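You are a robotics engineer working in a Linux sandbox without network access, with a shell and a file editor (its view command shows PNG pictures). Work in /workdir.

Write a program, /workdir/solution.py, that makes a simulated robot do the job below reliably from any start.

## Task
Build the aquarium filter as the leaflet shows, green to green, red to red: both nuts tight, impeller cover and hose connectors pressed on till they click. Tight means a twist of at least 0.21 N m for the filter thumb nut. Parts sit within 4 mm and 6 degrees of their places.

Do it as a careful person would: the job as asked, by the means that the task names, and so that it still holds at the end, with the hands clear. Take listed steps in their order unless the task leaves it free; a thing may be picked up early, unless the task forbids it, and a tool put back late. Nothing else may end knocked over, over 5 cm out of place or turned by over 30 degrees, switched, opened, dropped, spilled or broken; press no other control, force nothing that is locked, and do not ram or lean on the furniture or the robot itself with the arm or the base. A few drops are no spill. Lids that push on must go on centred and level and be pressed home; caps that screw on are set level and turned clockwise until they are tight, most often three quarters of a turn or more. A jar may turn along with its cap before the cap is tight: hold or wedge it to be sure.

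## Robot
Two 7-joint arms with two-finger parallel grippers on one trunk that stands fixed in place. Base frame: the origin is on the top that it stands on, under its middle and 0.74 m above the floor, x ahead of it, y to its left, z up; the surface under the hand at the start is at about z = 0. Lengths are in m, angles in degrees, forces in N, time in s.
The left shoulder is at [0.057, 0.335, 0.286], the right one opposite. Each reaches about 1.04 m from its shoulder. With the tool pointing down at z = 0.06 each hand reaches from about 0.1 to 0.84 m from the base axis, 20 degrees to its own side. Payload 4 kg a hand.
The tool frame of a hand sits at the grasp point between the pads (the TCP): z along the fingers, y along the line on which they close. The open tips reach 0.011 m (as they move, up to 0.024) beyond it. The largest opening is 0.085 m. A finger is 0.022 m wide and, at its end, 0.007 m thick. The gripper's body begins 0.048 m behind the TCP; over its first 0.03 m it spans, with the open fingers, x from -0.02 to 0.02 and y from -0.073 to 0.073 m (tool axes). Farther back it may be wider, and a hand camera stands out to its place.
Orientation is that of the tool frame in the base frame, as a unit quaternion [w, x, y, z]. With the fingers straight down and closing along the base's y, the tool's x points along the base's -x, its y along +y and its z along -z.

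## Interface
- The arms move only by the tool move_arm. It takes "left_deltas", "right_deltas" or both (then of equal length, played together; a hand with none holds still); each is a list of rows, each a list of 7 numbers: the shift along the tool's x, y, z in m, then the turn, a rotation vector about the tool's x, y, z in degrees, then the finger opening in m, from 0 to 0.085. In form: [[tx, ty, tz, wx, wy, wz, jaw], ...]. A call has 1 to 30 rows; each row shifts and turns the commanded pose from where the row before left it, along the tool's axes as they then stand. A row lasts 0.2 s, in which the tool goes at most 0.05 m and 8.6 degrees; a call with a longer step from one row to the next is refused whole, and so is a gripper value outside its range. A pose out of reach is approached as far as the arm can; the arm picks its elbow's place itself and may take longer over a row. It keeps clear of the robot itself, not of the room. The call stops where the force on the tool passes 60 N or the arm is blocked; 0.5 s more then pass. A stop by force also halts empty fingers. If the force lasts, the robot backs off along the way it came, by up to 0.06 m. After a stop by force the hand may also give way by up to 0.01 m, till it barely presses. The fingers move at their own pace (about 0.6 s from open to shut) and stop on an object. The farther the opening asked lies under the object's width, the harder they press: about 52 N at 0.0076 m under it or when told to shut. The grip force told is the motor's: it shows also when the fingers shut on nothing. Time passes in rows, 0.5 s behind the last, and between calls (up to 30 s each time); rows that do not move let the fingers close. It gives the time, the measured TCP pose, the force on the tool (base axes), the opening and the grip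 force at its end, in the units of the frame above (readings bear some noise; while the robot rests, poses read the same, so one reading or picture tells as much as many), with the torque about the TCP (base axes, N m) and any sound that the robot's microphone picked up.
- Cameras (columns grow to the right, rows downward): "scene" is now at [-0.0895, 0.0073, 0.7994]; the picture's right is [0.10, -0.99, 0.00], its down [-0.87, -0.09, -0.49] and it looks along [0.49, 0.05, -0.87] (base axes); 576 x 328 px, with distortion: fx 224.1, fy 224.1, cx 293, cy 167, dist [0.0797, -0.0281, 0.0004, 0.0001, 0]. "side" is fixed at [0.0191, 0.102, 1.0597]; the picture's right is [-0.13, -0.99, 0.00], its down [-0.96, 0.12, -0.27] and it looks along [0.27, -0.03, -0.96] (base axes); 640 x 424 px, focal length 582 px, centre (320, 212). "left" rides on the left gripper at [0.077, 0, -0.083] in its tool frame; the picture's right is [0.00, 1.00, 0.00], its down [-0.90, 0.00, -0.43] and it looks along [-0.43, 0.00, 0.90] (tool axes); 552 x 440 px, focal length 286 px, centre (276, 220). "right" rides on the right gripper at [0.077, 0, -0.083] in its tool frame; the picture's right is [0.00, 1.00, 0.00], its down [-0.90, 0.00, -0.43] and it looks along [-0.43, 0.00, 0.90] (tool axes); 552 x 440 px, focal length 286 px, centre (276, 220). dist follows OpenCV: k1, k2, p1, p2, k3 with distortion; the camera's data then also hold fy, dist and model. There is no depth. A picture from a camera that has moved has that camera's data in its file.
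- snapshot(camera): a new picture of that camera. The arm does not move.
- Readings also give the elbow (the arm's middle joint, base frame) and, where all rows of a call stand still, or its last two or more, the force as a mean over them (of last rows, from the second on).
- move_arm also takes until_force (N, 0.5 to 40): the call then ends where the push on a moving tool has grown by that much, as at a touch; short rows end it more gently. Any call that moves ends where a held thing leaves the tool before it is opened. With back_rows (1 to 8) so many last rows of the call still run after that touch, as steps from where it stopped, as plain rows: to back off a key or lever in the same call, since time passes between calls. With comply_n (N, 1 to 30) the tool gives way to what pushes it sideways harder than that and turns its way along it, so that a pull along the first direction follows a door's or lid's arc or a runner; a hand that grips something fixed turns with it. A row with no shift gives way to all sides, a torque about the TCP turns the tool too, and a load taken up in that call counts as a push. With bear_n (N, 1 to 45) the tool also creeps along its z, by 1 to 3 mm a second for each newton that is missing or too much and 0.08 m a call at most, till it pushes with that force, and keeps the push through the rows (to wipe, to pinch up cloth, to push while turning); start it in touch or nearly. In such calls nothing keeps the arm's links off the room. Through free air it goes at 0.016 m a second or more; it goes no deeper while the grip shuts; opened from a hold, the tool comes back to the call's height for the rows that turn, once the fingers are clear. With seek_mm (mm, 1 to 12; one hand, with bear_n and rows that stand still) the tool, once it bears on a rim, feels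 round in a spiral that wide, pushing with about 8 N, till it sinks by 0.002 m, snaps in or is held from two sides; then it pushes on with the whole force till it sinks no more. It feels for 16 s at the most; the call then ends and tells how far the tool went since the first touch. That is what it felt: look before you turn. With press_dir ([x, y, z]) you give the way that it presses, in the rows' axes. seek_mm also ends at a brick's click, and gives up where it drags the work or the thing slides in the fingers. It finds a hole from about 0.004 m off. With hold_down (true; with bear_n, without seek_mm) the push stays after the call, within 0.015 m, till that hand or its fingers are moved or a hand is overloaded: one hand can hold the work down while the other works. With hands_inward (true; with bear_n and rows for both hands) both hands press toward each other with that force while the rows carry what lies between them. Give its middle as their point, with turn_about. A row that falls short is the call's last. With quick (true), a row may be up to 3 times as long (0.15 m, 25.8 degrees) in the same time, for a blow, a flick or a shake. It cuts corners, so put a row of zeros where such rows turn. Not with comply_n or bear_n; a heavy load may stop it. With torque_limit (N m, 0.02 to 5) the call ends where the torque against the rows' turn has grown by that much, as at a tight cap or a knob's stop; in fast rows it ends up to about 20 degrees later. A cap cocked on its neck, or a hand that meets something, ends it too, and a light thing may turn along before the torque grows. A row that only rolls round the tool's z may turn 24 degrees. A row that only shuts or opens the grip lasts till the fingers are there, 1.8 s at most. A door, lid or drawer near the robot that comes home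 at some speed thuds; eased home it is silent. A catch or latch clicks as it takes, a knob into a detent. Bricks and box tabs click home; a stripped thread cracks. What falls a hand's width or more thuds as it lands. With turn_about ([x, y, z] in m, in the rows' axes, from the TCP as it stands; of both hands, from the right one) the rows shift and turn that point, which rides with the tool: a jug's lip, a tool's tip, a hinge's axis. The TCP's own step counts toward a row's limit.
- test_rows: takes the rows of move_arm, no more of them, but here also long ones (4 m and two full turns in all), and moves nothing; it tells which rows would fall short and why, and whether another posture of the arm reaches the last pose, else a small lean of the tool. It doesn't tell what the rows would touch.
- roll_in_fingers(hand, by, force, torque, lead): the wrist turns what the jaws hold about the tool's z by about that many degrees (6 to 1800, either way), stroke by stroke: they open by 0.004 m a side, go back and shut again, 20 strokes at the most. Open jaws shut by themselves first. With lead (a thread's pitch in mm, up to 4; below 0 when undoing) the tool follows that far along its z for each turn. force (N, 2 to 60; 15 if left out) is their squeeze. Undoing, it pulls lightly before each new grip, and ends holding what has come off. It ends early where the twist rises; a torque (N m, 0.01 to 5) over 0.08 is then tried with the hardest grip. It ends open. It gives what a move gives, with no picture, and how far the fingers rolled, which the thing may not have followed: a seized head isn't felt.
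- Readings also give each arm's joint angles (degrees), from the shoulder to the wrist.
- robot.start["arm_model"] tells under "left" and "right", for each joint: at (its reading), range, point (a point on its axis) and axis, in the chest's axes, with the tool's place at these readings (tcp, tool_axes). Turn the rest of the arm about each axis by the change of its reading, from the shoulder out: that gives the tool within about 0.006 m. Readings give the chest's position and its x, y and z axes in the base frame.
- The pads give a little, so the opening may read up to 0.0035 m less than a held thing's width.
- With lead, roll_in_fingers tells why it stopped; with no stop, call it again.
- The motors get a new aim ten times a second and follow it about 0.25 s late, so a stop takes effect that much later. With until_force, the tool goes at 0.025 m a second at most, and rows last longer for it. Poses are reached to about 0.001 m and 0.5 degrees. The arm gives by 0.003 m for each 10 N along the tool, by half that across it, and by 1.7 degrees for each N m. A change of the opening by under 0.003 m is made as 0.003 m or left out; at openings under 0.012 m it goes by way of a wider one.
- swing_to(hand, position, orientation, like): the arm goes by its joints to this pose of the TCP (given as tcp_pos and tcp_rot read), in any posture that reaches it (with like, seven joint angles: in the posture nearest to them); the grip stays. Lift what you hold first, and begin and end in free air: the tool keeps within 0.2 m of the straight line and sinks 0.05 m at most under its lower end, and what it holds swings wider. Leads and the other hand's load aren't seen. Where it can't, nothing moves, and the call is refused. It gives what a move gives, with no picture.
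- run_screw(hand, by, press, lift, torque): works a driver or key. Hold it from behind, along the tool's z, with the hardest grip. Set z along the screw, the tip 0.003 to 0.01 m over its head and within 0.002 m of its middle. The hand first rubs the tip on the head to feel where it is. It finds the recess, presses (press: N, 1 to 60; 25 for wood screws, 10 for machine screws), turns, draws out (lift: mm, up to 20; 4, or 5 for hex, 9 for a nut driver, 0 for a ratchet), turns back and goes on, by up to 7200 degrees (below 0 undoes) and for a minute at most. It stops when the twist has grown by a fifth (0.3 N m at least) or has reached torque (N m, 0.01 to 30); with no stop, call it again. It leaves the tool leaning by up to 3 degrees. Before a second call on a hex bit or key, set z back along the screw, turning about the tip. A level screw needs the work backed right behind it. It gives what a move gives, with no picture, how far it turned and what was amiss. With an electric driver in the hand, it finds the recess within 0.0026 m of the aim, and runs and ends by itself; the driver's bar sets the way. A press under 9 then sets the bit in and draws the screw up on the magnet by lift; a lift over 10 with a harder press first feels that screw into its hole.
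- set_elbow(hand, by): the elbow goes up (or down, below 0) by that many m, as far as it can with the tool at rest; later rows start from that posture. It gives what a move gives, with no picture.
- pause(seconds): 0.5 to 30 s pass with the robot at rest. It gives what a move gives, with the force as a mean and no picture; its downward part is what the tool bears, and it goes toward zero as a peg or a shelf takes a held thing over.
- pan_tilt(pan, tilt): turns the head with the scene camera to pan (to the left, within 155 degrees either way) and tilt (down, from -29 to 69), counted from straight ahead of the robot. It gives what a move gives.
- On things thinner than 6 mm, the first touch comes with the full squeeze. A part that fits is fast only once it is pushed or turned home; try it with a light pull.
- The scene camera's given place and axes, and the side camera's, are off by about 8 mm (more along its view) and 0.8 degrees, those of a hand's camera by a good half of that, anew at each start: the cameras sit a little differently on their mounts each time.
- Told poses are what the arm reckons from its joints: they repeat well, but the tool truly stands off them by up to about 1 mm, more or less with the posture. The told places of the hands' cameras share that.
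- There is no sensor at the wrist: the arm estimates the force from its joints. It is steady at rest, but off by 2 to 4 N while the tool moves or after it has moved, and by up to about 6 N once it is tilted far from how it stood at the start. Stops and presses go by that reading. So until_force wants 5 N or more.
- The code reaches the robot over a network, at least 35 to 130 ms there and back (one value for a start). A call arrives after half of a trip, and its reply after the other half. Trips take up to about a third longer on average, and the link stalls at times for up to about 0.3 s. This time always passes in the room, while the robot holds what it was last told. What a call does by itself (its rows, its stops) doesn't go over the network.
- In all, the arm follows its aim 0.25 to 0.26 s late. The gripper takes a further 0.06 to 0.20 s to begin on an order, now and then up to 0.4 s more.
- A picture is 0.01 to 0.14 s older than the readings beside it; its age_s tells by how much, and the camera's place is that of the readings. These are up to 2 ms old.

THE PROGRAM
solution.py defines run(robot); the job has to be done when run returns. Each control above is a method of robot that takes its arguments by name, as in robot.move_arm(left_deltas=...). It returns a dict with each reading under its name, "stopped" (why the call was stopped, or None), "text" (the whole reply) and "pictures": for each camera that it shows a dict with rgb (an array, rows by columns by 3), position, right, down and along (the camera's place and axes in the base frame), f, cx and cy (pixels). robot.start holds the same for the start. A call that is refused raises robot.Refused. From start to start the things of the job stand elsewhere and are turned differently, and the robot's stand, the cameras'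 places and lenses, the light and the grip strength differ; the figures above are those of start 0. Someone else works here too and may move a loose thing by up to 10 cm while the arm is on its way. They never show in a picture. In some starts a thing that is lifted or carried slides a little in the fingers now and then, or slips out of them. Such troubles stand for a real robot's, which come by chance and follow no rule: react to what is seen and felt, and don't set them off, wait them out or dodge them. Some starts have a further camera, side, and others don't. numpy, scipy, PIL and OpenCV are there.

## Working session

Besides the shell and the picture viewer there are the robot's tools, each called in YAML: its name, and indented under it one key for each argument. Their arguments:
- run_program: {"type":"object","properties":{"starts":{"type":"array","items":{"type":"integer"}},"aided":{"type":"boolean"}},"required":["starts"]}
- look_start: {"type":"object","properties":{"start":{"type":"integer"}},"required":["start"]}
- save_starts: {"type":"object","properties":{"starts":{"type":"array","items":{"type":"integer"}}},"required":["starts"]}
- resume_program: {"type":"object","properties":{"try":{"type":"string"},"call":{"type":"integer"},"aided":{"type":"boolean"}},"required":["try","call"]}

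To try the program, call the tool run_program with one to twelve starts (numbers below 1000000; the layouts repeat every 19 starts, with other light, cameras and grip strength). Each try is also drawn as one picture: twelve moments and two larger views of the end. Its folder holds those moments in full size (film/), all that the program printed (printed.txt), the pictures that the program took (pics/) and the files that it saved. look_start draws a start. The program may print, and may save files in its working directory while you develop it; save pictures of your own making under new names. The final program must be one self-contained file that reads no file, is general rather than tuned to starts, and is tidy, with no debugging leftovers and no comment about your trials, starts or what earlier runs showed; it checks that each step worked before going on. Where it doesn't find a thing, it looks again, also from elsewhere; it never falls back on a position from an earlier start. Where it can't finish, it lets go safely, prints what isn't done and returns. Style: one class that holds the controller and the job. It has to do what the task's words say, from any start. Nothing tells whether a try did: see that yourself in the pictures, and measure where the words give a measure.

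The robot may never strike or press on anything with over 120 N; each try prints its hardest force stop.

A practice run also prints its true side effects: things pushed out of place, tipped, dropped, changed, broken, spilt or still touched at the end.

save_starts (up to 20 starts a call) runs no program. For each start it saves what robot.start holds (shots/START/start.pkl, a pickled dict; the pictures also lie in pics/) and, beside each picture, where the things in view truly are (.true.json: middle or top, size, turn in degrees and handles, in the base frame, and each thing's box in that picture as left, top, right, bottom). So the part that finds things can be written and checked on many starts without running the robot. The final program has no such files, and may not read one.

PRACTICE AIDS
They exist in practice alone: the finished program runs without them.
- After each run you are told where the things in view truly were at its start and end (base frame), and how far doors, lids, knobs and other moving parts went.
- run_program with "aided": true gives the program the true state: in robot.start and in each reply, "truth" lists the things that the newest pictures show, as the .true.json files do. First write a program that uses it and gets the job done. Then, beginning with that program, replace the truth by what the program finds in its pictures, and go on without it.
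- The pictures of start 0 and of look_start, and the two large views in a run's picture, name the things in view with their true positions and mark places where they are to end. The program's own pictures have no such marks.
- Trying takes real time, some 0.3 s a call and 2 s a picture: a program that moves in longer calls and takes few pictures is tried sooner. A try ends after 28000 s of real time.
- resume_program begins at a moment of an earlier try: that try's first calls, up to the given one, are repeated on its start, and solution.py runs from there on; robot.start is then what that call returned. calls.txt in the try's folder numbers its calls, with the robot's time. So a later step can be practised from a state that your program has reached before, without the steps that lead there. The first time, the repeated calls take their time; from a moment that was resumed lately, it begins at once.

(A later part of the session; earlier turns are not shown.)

```bash
cd /workdir && cat src/a_geometry.py src/c_fit.py
```

```text
import functools
import itertools
import math
from types import SimpleNamespace as Record

import cv2
import numpy as np
from scipy import ndimage
from scipy.spatial.distance import cdist
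from scipy.spatial.transform import Rotation

MM = 0.001
X, Y, Z = np.eye(3)


# ---------------------------------------------------------------- poses

def turn(axis, degrees):
    """Pose that turns about an axis through the origin."""
    return pose(rotation=cv2.Rodrigues(np.asarray(axis, float) * math.radians(degrees))[0])


def pose(x=0.0, y=0.0, z=0.0, rotation=None):
    result = np.eye(4)
    result[:3, 3] = x, y, z
    if rotation is not None:
        result[:3, :3] = rotation
    return result


def inverse(frame):
    return pose(*(-frame[:3, 3] @ frame[:3, :3]), frame[:3, :3].T)


def carry(frame, points):
    return np.asarray(points) @ frame[:3, :3].T + frame[:3, 3]


def nudge(twist):
    """Pose for a small shift (m) and rotation vector (rad)."""
    return pose(*twist[:3], cv2.Rodrigues(np.array(twist[3:], float))[0])


def twist_of(frame):
    return np.r_[frame[:3, 3], Rotation.from_matrix(frame[:3, :3]).as_rotvec()]


def adjoint(frame):
    """Matrix that rewrites a twist given in the frame into the axes that the frame is given in."""
    result = np.kron(np.eye(2), frame[:3, :3])
    result[:3, 3:] = np.cross(frame[:3, 3], frame[:3, :3].T).T
    return result


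def gap_between(first, second):
    """Distance (m) and angle (degrees) between two poses."""
    twist = twist_of(inverse(first) @ second)
    return np.linalg.norm(twist[:3]), math.degrees(np.linalg.norm(twist[3:]))


def heading(vector):
    return math.degrees(math.atan2(vector[1], vector[0]))


def angle(first, second):
    return math.degrees(math.atan2(np.linalg.norm(np.cross(first, second)), np.dot(first, second)))


# ---------------------------------------------------------------- shapes (sizes in mm)

def span(size):
    return np.array((-size, size) if np.isscalar(size) else size, float) * MM


def block(x, y, z, frame=np.eye(4), drawn=True):
    """Box; each extent is a range or a half size. Only drawn solids lend their edges to a fit."""
    ends = np.array([span(x), span(y), span(z)])
    return Record(frame=frame @ pose(*ends.mean(1)), half=np.diff(ends)[:, 0] / 2, radii=None, drawn=drawn)


def drum(z, radius, x=0, y=0, drawn=True):
    """Upright cylinder, or cone if two radii are given."""
    radii, ends = np.broadcast_to(np.array(radius, float) * MM, 2), span(z)
    half = np.array([radii.mean(), radii.mean(), (ends[1] - ends[0]) / 2])
    return Record(frame=pose(x * MM, y * MM, ends.mean()), half=half, radii=radii, drawn=drawn)


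def ring(z, radius, x=0, y=0):
    """Circle on a level face: the rim of a hole or of a painted disc."""
    return drum((z, z), radius, x, y)


def corners(solid):
    return carry(solid.frame, solid.half * list(itertools.product((-1, 1), repeat=3)))


def outline(solid, step):
    """Points on a solid's edges, each with the normals of the two faces that meet there."""
    rows = []
    if solid.radii is None:
        for along, first, second in ((0, 1, 2), (1, 2, 0), (2, 0, 1)):
            count = max(1, round(2 * solid.half[along] / step))
            places = np.outer((np.arange(count) + 0.5) * 2 / count - 1, np.eye(3)[along])
            for a, b in itertools.product((-1, 1), repeat=2):
                one, other = a * np.eye(3)[first], b * np.eye(3)[second]
                rows += [((place + one + other) * solid.half, one, other) for place in places]
    else:
        for side, radius in list(zip((-1, 1), solid.radii))[0 if solid.half[2] else 1:]:
            for phi in np.linspace(0, 2 * np.pi, max(12, round(2 * np.pi * radius / step)), endpoint=False):
                out = np.array([math.cos(phi), math.sin(phi), 0])
                rows.append((out * radius + side * solid.half[2] * Z, out, side * Z))
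    rows = np.array(rows) @ solid.frame[:3, :3].T
    rows[:, 0] += solid.frame[:3, 3]
    return rows


def shape(*solids, step=2.0):
    """Union of solids with the sampled edges that show on it."""
    bodies = [solid for solid in solids if solid.half[2] > 0]
    made = Record(solids=solids, step=step * MM,
                  frames=np.array([inverse(solid.frame) for solid in bodies]),
                  halves=np.array([solid.half for solid in bodies]),
                  round=np.array([solid.radii is not None for solid in bodies]))
    edges = [np.zeros((0, 3, 3))]
    for solid in solids:
        if solid.drawn:
            rows = outline(solid, made.step)
            if solid.half[2]:
                filled = sum(distance(made, rows[:, 0] + 0.3 * MM * (a * rows[:, 1] + b * rows[:, 2])) < 0
                             for a, b in ((1, 1), (1, -1), (-1, 1)))
                rows = rows[filled % 2 == 0]
            edges.append(rows)
    made.edges = np.concatenate(edges)
    made.corners = np.concatenate([corners(solid) for solid in bodies])
    return made


def lines(*ends, step=1.5):
    """Shape that consists of bare edges, each given by its two ends."""
    made, edges = shape(block(0.1, 0.1, 0.1), step=step), []
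    for start, end in np.array(ends) * MM:
        length = np.linalg.norm(end - start)
        frame = Rotation.align_vectors([(end - start) / length], [Z])[0].as_matrix()
        edges += [(point, frame[:, 0], frame[:, 1]) for point in np.linspace(start, end, round(length / made.step))]
    made.edges = np.array(edges)
    return made


def skin(form, step=6 * MM):
    """Points all over a shape's surface."""
    low, high = form.corners.min(0), form.corners.max(0)
    axes = [np.linspace(a, b, 2 + int((b - a) / step)) for a, b in zip(low, high)]
    points = np.stack(np.meshgrid(*axes), -1).reshape(-1, 3)
    return np.r_[points[np.abs(distance(form, points) + step / 2) < step * 0.51], form.edges[:, 0]]


def in_solids(form, points):
    """Points in the frame of each solid of a shape."""
    return points @ form.frames[:, :3, :3].transpose(0, 2, 1) + form.frames[:, None, :3, 3]


def distance(form, points):
    """Signed distance of points from a shape."""
    local = np.abs(in_solids(form, points))
    local[form.round, :, 0] = np.hypot(local[form.round, :, 0], local[form.round, :, 1])
    local[form.round, :, 1] = -1
    beyond = local - form.halves[:, None]
    return (np.linalg.norm(np.maximum(beyond, 0), axis=2) + np.minimum(beyond.max(2), 0)).min(0)


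def hidden(form, points, eye, swell):
    """Which points the shape, swollen by so much, hides from the eye."""
    start = in_solids(form, points)
    way = in_solids(form, eye[None]) - start + 1e-12
    half = np.maximum(form.halves + swell, 1e-6)[:, None]
    one, other = (-half - start) / way, (half - start) / way
    enter, leave = np.minimum(one, other), np.maximum(one, other)
    flat, drift = start[form.round, :, :2], way[form.round, :, :2]
    a, b = (drift ** 2).sum(2), (flat * drift).sum(2)
    root = np.sqrt(np.maximum(b ** 2 - a * ((flat ** 2).sum(2) - half[form.round, :, 0] ** 2), 0))
    enter[form.round, :, 0], leave[form.round, :, 0] = (-b - root) / a, (-b + root) / a
    return (np.maximum(enter.max(2), 0) < np.minimum(leave.min(2), 1)).any(0)


def edges_from(form, eye):
    """Edge points and their face normals that show from the eye, the sides of round solids included."""
    edges = [form.edges]
    for solid in form.solids:
        if solid.drawn and solid.radii is not None and solid.half[2] > form.step / 2:
            local = eye - solid.frame[:3, 3]
            spread = math.acos(min(1.0, solid.half[0] / (math.hypot(*local[:2]) + 1e-9)))
            count = max(1, round(2 * solid.half[2] / form.step))
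            share = (np.arange(count)[:, None] + 0.5) / count
            for phi in math.atan2(local[1], local[0]) + np.array([-spread, spread]):
                out = np.array([math.cos(phi), math.sin(phi), 0])
                low, high = (out * solid.radii[:, None] + np.outer((-1, 1), Z) * solid.half[2])
                points = solid.frame[:3, 3] + low + share * (high - low)
                normals = np.broadcast_to([out, np.cross(Z, out)], (count, 2, 3))
                edges.append(np.concatenate([points[:, None], normals], 1))
    edges = np.concatenate(edges)
    return edges[~hidden(form, edges[:, 0], eye, -0.25 * MM)]


# ---------------------------------------------------------------- fitting shapes to pictures

def project(view, points):
    local = carry(inverse(view.frame), points)
    depth = np.maximum(local[..., 2:], 1e-4)
    return local[..., :2] / depth * view.focal + view.centre


def sample(image, pixels, outside=0.0):
    """Bilinear values of an image at an array of (column, row) places."""
    flat = pixels.reshape(-1, pixels.shape[-2], 2).astype(np.float32)
    values = cv2.remap(image, flat, None, cv2.INTER_LINEAR, borderValue=(outside,) * 3)
    return values.reshape(pixels.shape[:-1] + image.shape[2:])


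def visible(view, points):
    """Which points lie inside the picture with nothing known in front of them."""
    pixels, eye, middle = project(view, points), view.frame[:3, 3], points.mean(0)
    shown = ((pixels > 4) & (pixels < 2 * view.centre - 4)).all(1)
    sight = np.linspace(eye, middle, 30)
    for form, frame in view.hiders:
        back = inverse(frame)
        near = carry(back, sight)
        apart = np.maximum(form.corners.min(0) - near, near - form.corners.max(0)).max(1).min()
        if shown.any() and apart < np.ptp(points, axis=0).max():
            shown[shown] = ~hidden(form, carry(back, points[shown]), carry(back, eye), 0.5 * MM)
    return shown


def probe(form, frame, view, reach):
    """Looks across each visible edge of a posed shape for edges in the picture.

    Gives how far (pixels) each edge point moves across its edge for a twist of the shape in its own
    frame, and for each half pixel up to the reach the weight and exact offset of a picture edge.
    A crease between two faces in view often shows no contrast, so it has half the share of an outline.
    """
    to_camera = inverse(view.frame) @ frame
    edges = edges_from(form, inverse(to_camera)[:3, 3])
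    edges = edges[visible(view, carry(frame, edges[:, 0]))]
    if not len(edges):
        return None
    pixels, local = project(view, carry(frame, edges[:, 0])), carry(to_camera, edges[:, 0])
    lens = np.concatenate([np.broadcast_to(np.eye(2), (len(local), 2, 2)), -local[:, :2, None] / local[:, 2:, None]], 2)
    lens = lens * view.focal / local[:, 2:, None] @ to_camera[:3, :3]
    along = (lens @ np.cross(edges[:, 1], edges[:, 2])[..., None])[..., 0]
    length = np.linalg.norm(along, axis=1, keepdims=True) + 1e-9
    along /= length
    across = along[:, ::-1] * (1, -1)
    shift = np.einsum('ni,nij->nj', across, lens)
    crease = np.einsum('nij,nj->ni', edges[:, 1:] @ to_camera[:3, :3].T, local).max(1) < -0.03 * local[:, 2]
    offsets = np.arange(-reach - 1, reach + 1.1, 0.5)
    line = pixels[:, None] + offsets[:, None] * across[:, None]
    profile = sum(sample(view.image, line + step * along[:, None]) for step in (-1, 0, 1)) / 3
    slope = np.linalg.norm(profile[:, 2:] - profile[:, :-2], axis=2)
    before, here, after = slope[:, :-2], slope[:, 1:-1], slope[:, 2:]
    peak = (here > before) & (here >= after)
    exact = offsets[2:-2] + np.where(peak, 0.25 * (before - after) / np.minimum(before + after - 2 * here, -1e-6), 0)
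    return Record(moves=np.c_[shift, np.cross(edges[:, 0], shift)], offset=exact, pixels=pixels,
                  weight=peak * here ** 2 / (here ** 2 + EDGE_CONTRAST ** 2),
                  share=np.minimum(1, length[:, 0] * form.step / 3) * np.where(crease, 0.5, 1))


def search(probed, moves, reach):
    """Step, in units of its own spread, that lays the most edge points on picture edges."""
    rng = np.random.default_rng(0)
    pick = rng.permutation(len(moves))[:500]
    moves, share, weight = np.float32(moves[pick]), probed.share[pick], np.float32(probed.weight[pick])

    def rate(steps, blur):
        bell = np.exp(-0.5 * (np.arange(-8, 9) / 2 / blur) ** 2, dtype=np.float32)
        padded = np.pad(weight, ((0, 0), (8, 8)))
        field = np.max([value * padded[:, k:k + weight.shape[1]] for k, value in enumerate(bell)], 0)
        field[:, [0, -1]] = field.mean()
        bins = np.clip(2 * (np.float32(steps) @ moves.T + reach) + 0.5, 0, field.shape[1] - 1).astype(np.int32)
        return field[np.arange(len(moves)), bins] @ share / share.sum() - 0.004 * (steps ** 2).sum(-1)

    steps, seeds = 1.2 * rng.normal(size=(2500, moves.shape[1])), []
    steps = steps[np.argsort(-rate(steps, 1.8))]
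    while len(seeds) < 12 and len(steps):
        seeds.append(steps[0])
        steps = steps[np.linalg.norm((steps - steps[0]) * np.std(moves, 0), axis=1) > 1.5]
    best = np.array(seeds)
    for blur, size in ((1.4, 0.35), (1.0, 0.17), (0.7, 0.08)):
        trials = best[:, None] + size * rng.normal(size=(len(best), 80, moves.shape[1]))
        trials[:, 0] = best
        scores = rate(trials, blur)
        best = trials[np.arange(len(best)), scores.argmax(1)]
    return best[scores.max(1).argmax()]


def settle(moves, probed, so_far, widths):
    """Least squares step to the nearest picture edges, and how well each edge point then agrees."""
    step = np.zeros(moves.shape[1])
    for width in widths:
        near = probed.weight * np.exp(-0.5 * ((probed.offset - (moves @ step)[:, None]) / width) ** 2)
        total = near.sum(1)
        weight = probed.share * total / (total + 0.15) / EDGE_NOISE ** 2
        aim = (near * probed.offset).sum(1) / (total + 1e-9)
        grip = (moves.T * weight) @ moves + np.eye(len(step))
        step = np.linalg.solve(grip, moves.T @ (weight * aim) - so_far)
    return step, near.max(1), grip


def merge(probes):
    return Record(**{key: np.concatenate([getattr(one, key) for one in probes])
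                     for key in ('moves', 'offset', 'weight', 'share')})


def fit(form, frame, views, freedom, reach=12):
    """Moves a shape onto its edges in the views.

    The rows of freedom are the twists, in the shape's frame, that it may make, each as large as it is unsure.
    Gives the pose, the share of the edges that agree, and how many edge points were in view.
    """
    so_far, found = np.zeros(len(freedom)), Record(frame=frame, score=0.0, count=0)
    for widths in ([None] if reach > 3 else []) + [(1.5, 1.2, 1.0), (1.0, 0.8, 0.7, 0.7)]:
        placed = frame @ nudge(so_far @ freedom)
        probes = [probe(form, placed, view, 4 if widths else reach) for view in views]
        if not any(probes):
            return found
        probed = merge([one for one in probes if one])
        moves = probed.moves @ freedom.T
        if widths is None:
            so_far = so_far + search(probed, moves, reach)
        else:
            step, agree, grip = settle(moves, probed, so_far, widths)
            so_far = so_far + step
    return Record(frame=frame @ nudge(so_far @ freedom), score=agree @ probed.share / probed.share.sum(),
                  count=probed.share.sum(), doubt=freedom.T @ np.linalg.inv(grip) @ freedom)


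def loose(frame, shift, spin, lift=0.0, tip=0.0):
    """Freedom of a thing on a level top: shift and lift in m, spin and tip in degrees."""
    sizes = np.array([shift, shift, lift, *np.radians([tip, tip, spin])])
    return (np.kron(np.eye(2), frame[:3, :3]) * sizes[:, None])[sizes > 0]
```

```bash
cd /workdir && cat src/d_find.py dev/base.py dev/trace.py dev/exp3.py tools/build.py tools/ed.py tools/lg.sh tools/show.py
```

```text
# ---------------------------------------------------------------- finding things by their colours

def table_balance(images):
    """Gains that bring the table, which fills most of the pictures, to its usual colour."""
    pixels = np.concatenate([image[::4, ::4].reshape(-1, 3) for image in images])
    hue, strength, value = cv2.cvtColor(pixels[None] / 255, cv2.COLOR_RGB2HSV)[0].T
    return WOOD_COLOUR / np.median(pixels[(abs(hue - 35) < 12) & (abs(strength - 0.55) < 0.25) & (value > 0.25)], 0)


def colours_in(image):
    """The class of each pixel of a balanced picture."""
    hue, strength, value = cv2.split(cv2.cvtColor(cv2.GaussianBlur(image, (0, 0), 0.6) / 255, cv2.COLOR_RGB2HSV))
    table = np.quantile(np.r_[hue[(abs(hue - 36) < 12) & (strength > 0.35) & (value > 0.3)], [35] * 500], 0.3)
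    vivid = strength + 0.42 * value
    rules = ((DARK, value < 0.2),
             (BLUE, (abs(hue - 212) < 17) & (strength > 0.55) & (strength * value > 0.22)),
             (GREEN, (abs(hue - 122) < 30) & (strength > 0.4)),
             (TEAL, (abs(hue - 168) < 20) & (strength > 0.2)),
             (RED, (abs(hue - 188) > 175) & (strength > 0.4)),
             (ORANGE, (strength > 0.5) & (hue < np.where(vivid > 1.1, 33, 26))),
             (YELLOW, (hue > table + 5) & (hue < 65) & (vivid > 0.93)),
             (WOOD, (abs(hue - 40) < 20) & (strength > np.maximum(0.3, 0.8 - value / 2))),
             (DARK, value < 0.37))
    return np.select([rule for _, rule in rules], [colour for colour, _ in rules], PALE).astype(np.uint16)


def silhouette(view, form, frame):
    """Which pixels a posed shape covers."""
    mask = np.zeros(view.image.shape[:2], np.uint8)
    for solid in form.solids:
        points = carry(frame, outline(solid, 0.01)[:, 0] if solid.radii is not None else corners(solid))
        if (carry(inverse(view.frame), points)[:, 2] > 0.005).all():
            cv2.fillConvexPoly(mask, cv2.convexHull(np.rint(project(view, points)).astype(np.int32)), 1)
    return mask


def grown(mask, pixels):
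    return cv2.dilate(mask.astype(np.uint8), np.ones((2 * pixels + 1,) * 2, np.uint8)) > 0


def level_map(view, values, height):
    """What a picture shows of a level plane, on the grid of the table's map; zero where it shows nothing."""
    plane = np.array([[CELL, 0, MAP_CORNER[0]], [0, CELL, MAP_CORNER[1]], [0, 0, height], [0, 0, 1]])
    lens = np.array([[view.focal, 0, view.centre[0]], [0, view.focal, view.centre[1]], [0, 0, 1]])
    homography = lens @ (inverse(view.frame) @ plane)[:3]
    ahead = np.add.outer(np.arange(MAP_SIZE[1]) * homography[2, 1], np.arange(MAP_SIZE[0]) * homography[2, 0])
    flags = cv2.INTER_NEAREST | cv2.WARP_INVERSE_MAP
    return cv2.warpPerspective(values, homography, MAP_SIZE, flags=flags) * (ahead + homography[2, 2] > 0)


def count_views(views, colours, height):
    """For each cell of a level plane, how many views show one of the colours there, and how many show it at all."""
    shown = np.array([level_map(view, view.colours, height) for view in views])
    return ((shown & colours) > 0).sum(0), (shown > KNOWN).sum(0)


def guesses(sort, rest, views):
    """Poses at which cuts through a resting part lie on its colours while the space round them does not."""
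    reach, cuts = round(sort.size / CELL) + 4, []
    for colours, points in sort.marks:
        points = carry(rest, points)
        for height in np.quantile(points[:, 2], (0.15, 0.85)):
            cut = np.zeros((2 * reach + 1,) * 2, np.float32)
            near = np.rint(16 * (points[np.abs(points[:, 2] - height) < 0.006, :2] / CELL + reach))
            cv2.fillConvexPoly(cut, cv2.convexHull(near.astype(np.int32)), 1, shift=4)
            around = grown(cut, 3) & ~grown(cut, 1)
            hits, seen = count_views(views, colours, height)
            cuts.append((np.float32(hits / (seen + 0.5)), np.float32(cut / cut.sum() - 0.7 * around / around.sum())))
    yaws = range(0, 360, 10 if reach < 20 else 6)
    turns = [cv2.getRotationMatrix2D((reach, reach), -yaw, 1) for yaw in yaws]
    scores = np.array([sum(cv2.filter2D(votes, -1, cv2.warpAffine(cut, turned, cut.shape)) for votes, cut in cuts)
                       for turned in turns]) / len(cuts)
    best = scores.max(0)
    peaks = np.argwhere((best == cv2.dilate(best, np.ones((7, 7)))) & (best > 0.2))
    for row, column in sorted(peaks, key=lambda peak: -best[tuple(peak)])[:6]:
        place = pose(*MAP_CORNER + CELL * np.array([column, row])) @ turn(Z, yaws[scores[:, row, column].argmax()])
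        yield best[row, column], place @ rest
        if len(sort.twins) == 1 or sort.round and abs(rest[2, 2]) < 0.9:
            yield best[row, column], place @ turn(Z, 180) @ rest


def colours_at(view, points):
    """The colours that a view shows at points; zero where they are out of sight."""
    pixels = project(view, points)[None].astype(np.float32)
    return cv2.remap(view.colours, pixels, None, cv2.INTER_NEAREST)[0] * visible(view, points)


def views_on(sort, frame, views):
    """The views that show a posed part best, and the largest share of it that any of them shows."""
    points = carry(frame, sort.skin[::1 + len(sort.skin) // 40])
    shares = np.array([(colours_at(view, points) > KNOWN).mean() for view in views])
    worth = shares / [np.linalg.norm(view.frame[:3, 3] - frame[:3, 3]) for view in views]
    return [views[k] for k in np.argsort(-worth)[:5] if worth[k] >= 0.3 * worth.max()], shares.max()


def fill(sort, frame, views):
    """Share of a posed part and of its marks that the views show in the right colours."""
    shares = []
    for colours, points in sort.marks:
        inner = carry(frame, 0.8 * points[::1 + len(points) // 150] + 0.2 * points.mean(0))
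        shown = np.concatenate([colours_at(view, inner) for view in views])
        shaded = colours | DARK if colours & PALE else colours
        shares.append((((shown & shaded) > 0).sum() + 3) / ((shown > KNOWN).sum() + 4))
    return np.mean(shares)


def match(sort, frame, views, freedom, reach=12):
    """Fits a part near a pose on the views that show it best, and tells whether it is there."""
    views = views_on(sort, frame, views)[0]
    found = fit(sort.form, frame, views, freedom, reach)
    found.fill = fill(sort, found.frame, views)
    found.there = found.score > 0.42 and found.fill > 0.5
    found.worth = found.score + found.fill / 2
    return found


def play(sort, frame, shift, lift=0.0):
    """Freedom of a part to shift, to turn by as much as moves its outline that far, and to lean unless it stands flat."""
    spin = 0 if sort.round and abs(frame[2, 2]) > 0.9 else math.degrees(shift / sort.size)
    return loose(frame, shift, spin, lift, 0.05 if frame[2, 2] > 0.9 and frame[2, 3] < 0.003 else 1.5)


def best_of(matches):
    return max((found for found in matches if found.there), key=lambda found: found.worth, default=None)


def halo(sort, frame, views):
    """Share of the space round a posed part that the views show in the part's colours."""
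    masks = [silhouette(view, sort.form, frame) for view in views]
    around = np.concatenate([view.colours[grown(mask, 6) & ~grown(mask, 2)] for view, mask in zip(views, masks)])
    return ((around & sort.colours) > 0).sum() / ((around > 0).sum() + 1)


def hunt(sort, views, likely=()):
    """Looks for a part at the likely poses, and then all over the views in any way that it can lie."""
    def shown(frames):
        matches = [match(sort, frame, views, play(sort, frame, 0.004), 8) for frame in frames]
        return [found for found in matches if found.there and views_on(sort, found.frame, views)[1] > 0.15]

    found = best_of(shown(likely))
    if found and found.score > 0.55:
        return found
    ranked = sorted(((2 * score + fill(sort, frame, views_on(sort, frame, views)[0]), frame)
                     for rest in sort.rests for score, frame in guesses(sort, rest, views)), key=lambda guess: -guess[0])
    others = [other for other in shown(frame for _, frame in ranked[:10])
              if halo(sort, other.frame, views_on(sort, other.frame, views)[0]) < 0.45]
    return best_of(others + [found] if found else others)


def blank_out(view, balls):
    """Marks what the balls cover in a view as not shown."""
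    local = carry(inverse(view.frame), balls[:, :3])
    for pixel, place, radius in zip(project(view, balls[:, :3]), local, balls[:, 3]):
        if place[2] > 0.12:
            size = view.focal * radius * np.linalg.norm(place) / place[2] ** 2
            cv2.circle(view.colours, np.rint(pixel).astype(int).tolist(), round(size), 0, -1)


def wipe(views, sort, frame):
    """Marks a part as known in the views, so that it is not found again."""
    for view in views:
        view.colours[grown(silhouette(view, sort.form, frame), 2) & (view.colours > 0)] = KNOWN
        view.hiders.append((sort.form, frame))


def leftovers(views):
    """Balls on the surface of all that still stands out from the table in the views."""
    heights, solid = np.arange(0.008, 0.3, 2 * CELL), []
    for height in heights:
        wood, seen = count_views(views, WOOD | YELLOW, height)
        free = wood + (height > 0.04) * count_views(views, KNOWN, height)[0]
        filled = (seen - wood >= 2) & (free <= 0.25 * (seen - wood))
        solid.append(cv2.morphologyEx(np.uint8(filled), cv2.MORPH_OPEN, np.ones((3, 3))))
    solid = np.array(solid)[:, ::2, ::2] > 0
    pieces = ndimage.label(solid)[0]
    solid &= np.isin(pieces, pieces[0])
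    level, row, column = np.nonzero(solid & ~ndimage.binary_erosion(solid, border_value=1))
    return np.c_[MAP_CORNER + 2 * CELL * np.c_[column, row], heights[level], np.full(len(level), 1.5 * CELL)]
import pickle, time, traceback, os
np.set_printoptions(suppress=True, linewidth=200, precision=2)
LOGF = open('log.txt', 'w', buffering=1)
def log(*a): print(*a, file=LOGF)
def fmt(T): return '[%.1f %.1f %.1f yaw %.1f tilt %.1f]' % (*(T[:3, 3] / MM), heading(T[:3, 0]), angle(T[:3, 2], Z))
def fmtw(T):
    t = twist_of(T); return '(%.2f %.2f %.2f | %.2f %.2f %.2f)' % (*(t[:3] / MM), *np.degrees(t[3:]))
TRUE = {'filter case': 'case', 'drip stand': 'stand', 'filter impeller': 'impeller', 'impeller cover': 'cover', 'filter grid': 'grid',
        'carbon cartridge': 'carbon cartridge', 'blue filter foam': 'blue foam', 'black filter foam': 'black foam', 'filter lid': 'lid',
        'filter thumb nut': 'nut', 'red hose connector': 'red connector', 'green hose connector': 'green connector'}
def true_frame(t):
    return pose(*t['centre']) @ turn(Z, t['yaw']) @ turn(Y, t['tilt'] if 'grid' not in t['name'] else 0) @ pose(z=-t['size'][2] / 2)
class Spy:
    def __init__(s, robot):
        s.robot, s.start, s.Refused, s.n, s.truth, s.hand = robot, robot.start, robot.Refused, 0, {}, 'right'
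    def watch(s, o):
        T = o.get('truth') or []
        for t in T:
            old = s.seen.setdefault(t['name'], []); c = np.array(t['centre'])
            if any(np.linalg.norm(c - q) < 0.004 for q in old): continue
            held = s.dev and s.dev.load and TRUE.get(t['name']) == s.dev.load.part.name
            if len(old) >= (2 if t['name'] in ('filter grid', 'filter thumb nut') else 1) and not held: log('   TRUTH #%d' % s.n, t['name'], 'now', t['centre'], t['yaw'], t['tilt'], 'was', old[-1].tolist())
            if not held: old.append(c)
    dev = None; seen = {}
    def __getattr__(s, name):
        def f(**k):
            s.n += 1
            h = s.hand = k.get('hand') or ('left' if 'left_deltas' in k else 'right' if 'right_deltas' in k else s.hand)
            a = {x: y for x, y in k.items() if 'deltas' not in x and x not in ('orientation', 'like', 'hand')}
            if 'position' in a: a['position'] = np.round(a['position'], 3).tolist()
            if name == 'move_arm':
                r = np.array(k[h + '_deltas']); a['rows'] = len(r); a['sum'] = np.round(r.sum(0)[:6] * [1e3, 1e3, 1e3, 1, 1, 1], 1).tolist(); a['jaw'] = round(float(r[-1, 6]) * 1e3, 1)
            try: o = getattr(s.robot, name)(**k)
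            except s.robot.Refused as e:
                log('   #%d' % s.n, name, h, a, 'REFUSED', e); raise
            s.watch(o)
            if name == 'snapshot': s.truth = o.get('truth'); log('   #%d snap' % s.n, k['camera'])
            elif h + '_tcp_pos' in o:
                extra = [l for l in o['text'].split('\n') if l.strip() and not l.startswith(('left_', 'right_', 'time', 'chest', 'head pan')) and 'joints allow' not in l and not l.startswith('truth')]
                log('   #%d t%.0f' % (s.n, o['time']), name, h[0], a, '->', (np.array(o[h + '_tcp_pos']) * 1e3).round(1).tolist(), 'F', o[h + '_wrist_force'], 'M', o[h + '_torque'],
                    'gap %.1f %.0fN' % (o[h + '_finger_gap'] * 1e3, o[h + '_finger_force']), 'STOP' if o['stopped'] else '', ' | '.join(extra).replace('; the commanded pose now lies on the row\'s line, as far along as the tool got', '')[:500],
                    {x: y for x, y in o.items() if not x.startswith(('left', 'right', 'time', 'chest', 'head', 'text', 'stopped', 'pictures', 'truth'))} or '')
            return o
        return f
_match = match
def match(sort, frame, views, freedom, reach=12):
    f = _match(sort, frame, views, freedom, reach); f.start = frame; MATCHES.append(f); return f
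MATCHES = []
_in_fingers = in_fingers
def in_fingers(*a):
    f = _in_fingers(*a); MATCHES.append(f); return f
def tell(f): return 'score %.2f fill %.2f n %d %s' % (f.score, f.fill, f.count, fmtw(inverse(f.start) @ f.frame))
class Dev(FilterBuilder):
    views = []; setbacks = []
    def snap(self):
        v = super().snap(); v.n = self.robot.n; v.truth = self.robot.truth; v.notes = []; self.views.append(v); return v
    def calibrate(self, views):
        c = super().calibrate(views); log('calib %.2f' % c.score, fmtw(inverse(MOUNT) @ c.true), c.balance); return c
    def take_stock(self, views):
        t = time.process_time(); before = {id(p): p.lost for p in self.parts}; super().take_stock(views)
        log('stock %.0fs' % (time.process_time() - t), *['%s %s;' % (p.name, 'LOST' if p.lost else fmt(p.frame)) for p in self.parts if p.lost or before[id(p)]])
        for v in views: v.notes += [(p.sort.form, p.frame) for p in self.standing()]
    def err(self, name, sort, frame, view):
        c = carry(frame, sort.middle); T = [t for t in view.truth or [] if TRUE.get(t['name']) == name]
        if not T: return 'ERR ?'
        t = min(T, key=lambda t: np.linalg.norm(c - t['centre'])); e = (c - t['centre']) / MM
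        if name == 'case': e = (carry(frame, [0, 0, 0.06]) - t['centre']) / MM
        return 'ERR %.1f %.1f %.1f tilt %.0f/%.0f%s' % (*e, angle(frame[:3, 2], Z), t['tilt'], ' BAD' if np.abs(e).max() > 3 else '')
    def track(self, part, view, *a):
        try: super().track(part, view, *a)
        finally: log('track', part.name, tell(MATCHES[-1]), fmt(MATCHES[-1].frame), self.err(part.name, part.sort, MATCHES[-1].frame, view)); view.notes.append((part.sort.form, MATCHES[-1].frame))
    def check_load(self, view):
        L = self.load; hold = L.hold; MATCHES.clear(); view.load = (L.part.name, L.hold, L.grip, L.score); view.others = [(p.name, p.frame) for p in self.parts if not p.lost and p is not L.part]
        try: super().check_load(view)
        finally:
            if MATCHES:
                f = MATCHES[-1]; view.notes.append((L.part.sort.form, f.frame)); view.held = f.frame
                log('load', L.part.name, 'score %.2f fill %.2f n %d tries %d' % (f.score, f.fill, f.count, len(MATCHES)), 'change', fmtw(inverse(view.tool) @ f.frame @ inverse(hold)), self.err(L.part.name, L.part.sort, f.frame, view))
    def confirm(self, part, seat):
        try: super().confirm(part, seat)
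        finally:
            v = self.views[-1]; s = inverse(self.filter.frame) @ part.frame
            log('confirm', part.name, tell(MATCHES[-1]), 'off', ((s[:3, 3] - seat[:3, 3]) / MM).round(1), 'tilt %.1f' % angle(s[:3, 2], Z), self.err(part.name, part.sort, part.frame, v)); v.notes.append((part.sort.form, part.frame))
    def stopover(self, ways, seat):
        t = time.process_time()
        try: return super().stopover(ways, seat)
        finally:
            if time.process_time() - t > 15 and not os.path.exists('plan.pkl'):
                pickle.dump(({k: v for k, v in self.robot.start.items() if k != 'pictures'}, [(p.name, p.sort, p.frame, p.lost) for p in self.parts], self.clutter, self.spots, seat, ways[0].part.name), open('plan.pkl', 'wb'))
    def height_over(self, seat):
        if getattr(self, 'hn', 0) != self.robot.n: log('   at', fmtw(inverse(self.filter.frame @ seat) @ self.tool() @ self.load.hold))
        self.hn = self.robot.n; return super().height_over(seat)
    def grasp(self, way):
        log('pick', way.part.name, way.hand, 'lean', way.grip.lean, 'fits', way.grip.fits, 'cost %.1f' % way.cost, 'cpu %.0f' % time.process_time()); super().grasp(way)
    def set_down(self, frame): log('set down', fmt(frame)); super().set_down(frame)
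    def persist(self, step, *a): self.step = a[0] if a else 'room'; log('=====', self.step, '#%d' % self.robot.n); super().persist(step, *a)
    def note(self, trouble): log('SETBACK #%d' % self.robot.n, trouble); self.setbacks.append('%s #%d: %s' % (self.step, self.robot.n, str(trouble)[:50]))
    def dump(self):
        out = []
        for v in self.views:
            d = {k: x for k, x in vars(v).items() if k not in ('hiders', 'colours')}; d['image'] = cv2.imencode('.png', v.image.astype(np.uint8))[1]; out.append(d)
        for k in range(0, len(out), 80): pickle.dump(out[k:k + 80], open('views%03d.pkl' % k, 'wb'))
        pickle.dump(dict(start={k: v for k, v in self.robot.start.items() if k != 'pictures'}, parts=[(p.name, p.frame, p.lost) for p in self.parts], clutter=self.clutter, spots=self.spots, cameras=self.cameras), open('state.pkl', 'wb'))
def run(robot):
    d = Dev(Spy(robot)); d.robot.dev = d
    try: d.build()
    except Exception: log(traceback.format_exc()); print(traceback.format_exc()[-500:])
    log('END', d.setbacks); print(len(d.setbacks), 'setbacks'); d.dump()
def run(robot):
    robot.start.setdefault('arm_model', ARM_MODEL)
    d = FilterBuilder(Spy(robot)); d.hand = 'right'; chain = d.chains['right']; here = d.tool(); q0 = d.joints('right')
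    d.jaw['right'] = d.felt('finger_gap') - 0.004
    if here[1, 3] < -0.3: goal = at_height(nudge([0.286, -0.3202, 0.157, -2.7184, -1.5653, 0.0004]), 0.24)
    else: goal = at_height(pose(0.43, 0.04) @ inverse(nudge([0.0555, 0.0, 0.0703, 1.76, -1.76, -0.729])), 0.28)
    print('q0', q0, fmt(goal))
    (J,), (room,) = postures(chain, [goal]); cost = d.stances('right', [goal], 0)[1][0]
    for k in [k for k in np.argsort(cost) if room[k] > 0][:14]:
        path = forward(chain, np.linspace(q0, J[k], 24))[0][:, :3, 3]; line = np.linspace(path[0], path[-1], 30)
        try: d.swing(goal, J[k]); res = 'ok %s' % d.joints('right').round(); d.swing(here, q0)
        except robot.Refused as e: res = 'REFUSED'
        print(k, J[k].round(), 'cost %.1f dev %.2f sink %.3f' % (cost[k], cdist(path, line).min(1).max(), line[:, 2].min() - path[:, 2].min()), res)
    x, y, z, w = Rotation.from_matrix(goal[:3, :3]).as_quat().tolist()
    try: print('free', robot.swing_to(hand='right', position=goal[:3, 3].tolist(), orientation=[w, x, y, z])['right_joint angles'])
    except robot.Refused as e: print('free', e)
import glob,sys
src=''.join(open(f).read() for f in sorted(glob.glob('/workdir/src/[a-y]_*.py')))
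if len(sys.argv)>1:
    for f in sys.argv[1:]: src+='\n\n'+open(f).read()
else: src+=open('/workdir/src/z_run.py').read()
open('/workdir/solution.py','w').write(src); compile(src,'solution.py','exec'); print(len(src.splitlines()),'lines')
def sub(f,a,b,n=1):
    f='/workdir/'+f; s=open(f).read(); assert s.count(a)>=1,(f,a); open(f,'w').write(s.replace(a,b) if n==0 else s.replace(a,b,n))
def between(f,a,b,new):
    f='/workdir/'+f; s=open(f).read(); i=s.index(a); j=s.index(b,i+1) if b else len(s); open(f,'w').write(s[:i]+new+s[j:])
#!/bin/bash
# lg.sh run from to [width]
awk -v a=$2 -v b=$3 '{ if (match($0,/^   #[0-9]+/)) n=substr($0,5,RLENGTH-4)+0; if (n>=a && n<=b) print }' /workdir/runs/$1/log.txt | grep -v " snap [lr]\| pause " | sed "s/'rows': //; s/'sum': //; s/'jaw': //; s/move_arm //; s/'position': //; s/ M \[[^]]*\]//; s/, 0.0, 0.0, 0.0\]/]/; s/stopped in row/row/; s/the force on the tool changed by as much as was asked/force/; s/   */ /g" | cut -c1-${4:-200}
from lib import *
def folder(run): return sorted(glob.glob(f'/workdir/runs/{run}*'))[-1]
def load(run): return pickle.load(open(folder(run)+'/state.pkl','rb'))
def views(run):
    V=[]
    for f in sorted(glob.glob(folder(run)+'/views[0-9]*.pkl')):
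        for d in pickle.load(open(f,'rb')):
            v=Record(**d); v.image=cv2.imdecode(v.image,1).astype(np.float32); v.hiders=[(gripper(v.gap),v.tool)]; V.append(v)
    return V
def overlay(v,scale=1.7,crop=None,notes=None):
    items=v.notes if notes is None else notes
    im=np.clip(v.image[...,::-1],0,255)/255.; im=(255*im**(1/1.3)).astype(np.uint8)
    x0,y0,x1,y1=crop or (0,0,552,440)
    im=cv2.warpAffine(im,np.array([[scale,0,-x0*scale],[0,scale,-y0*scale]],float),(int((x1-x0)*scale),int((y1-y0)*scale)),flags=cv2.INTER_CUBIC)
    for k,(form,frame) in enumerate(items):
        p=probe(form,frame,Record(**{**vars(v),'hiders':v.hiders+[o for j,o in enumerate(items) if j!=k and o[0] is not form]}),2)
        if p is None: continue
        for q,w in zip(p.pixels,(p.weight*(np.abs(p.offset)<0.8)).max(1)): cv2.circle(im,tuple(np.rint((q-[x0,y0])*scale*16).astype(int)),14,(0,255,0) if w>0.4 else (255,0,255),-1,cv2.LINE_AA,4)
    return im
if __name__=='__main__':
    ims=[];labels=[]; run=sys.argv[1]; V=views(run); sc=float(sys.argv[3]); crop=eval(os.environ.get('CROP','None'))
    for a in sys.argv[4:]:
        if 'start' in a: run=a; V=views(run); continue
        n=int(a); v=min(V,key=lambda v:abs(v.n-abs(n))); ims.append(overlay(v,sc,crop,[] if n<0 else None)); labels.append(f'{run[4:]} #{v.n}')
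    montage(ims,int(sys.argv[2]),'/workdir/view/a.png',1,labels)
```

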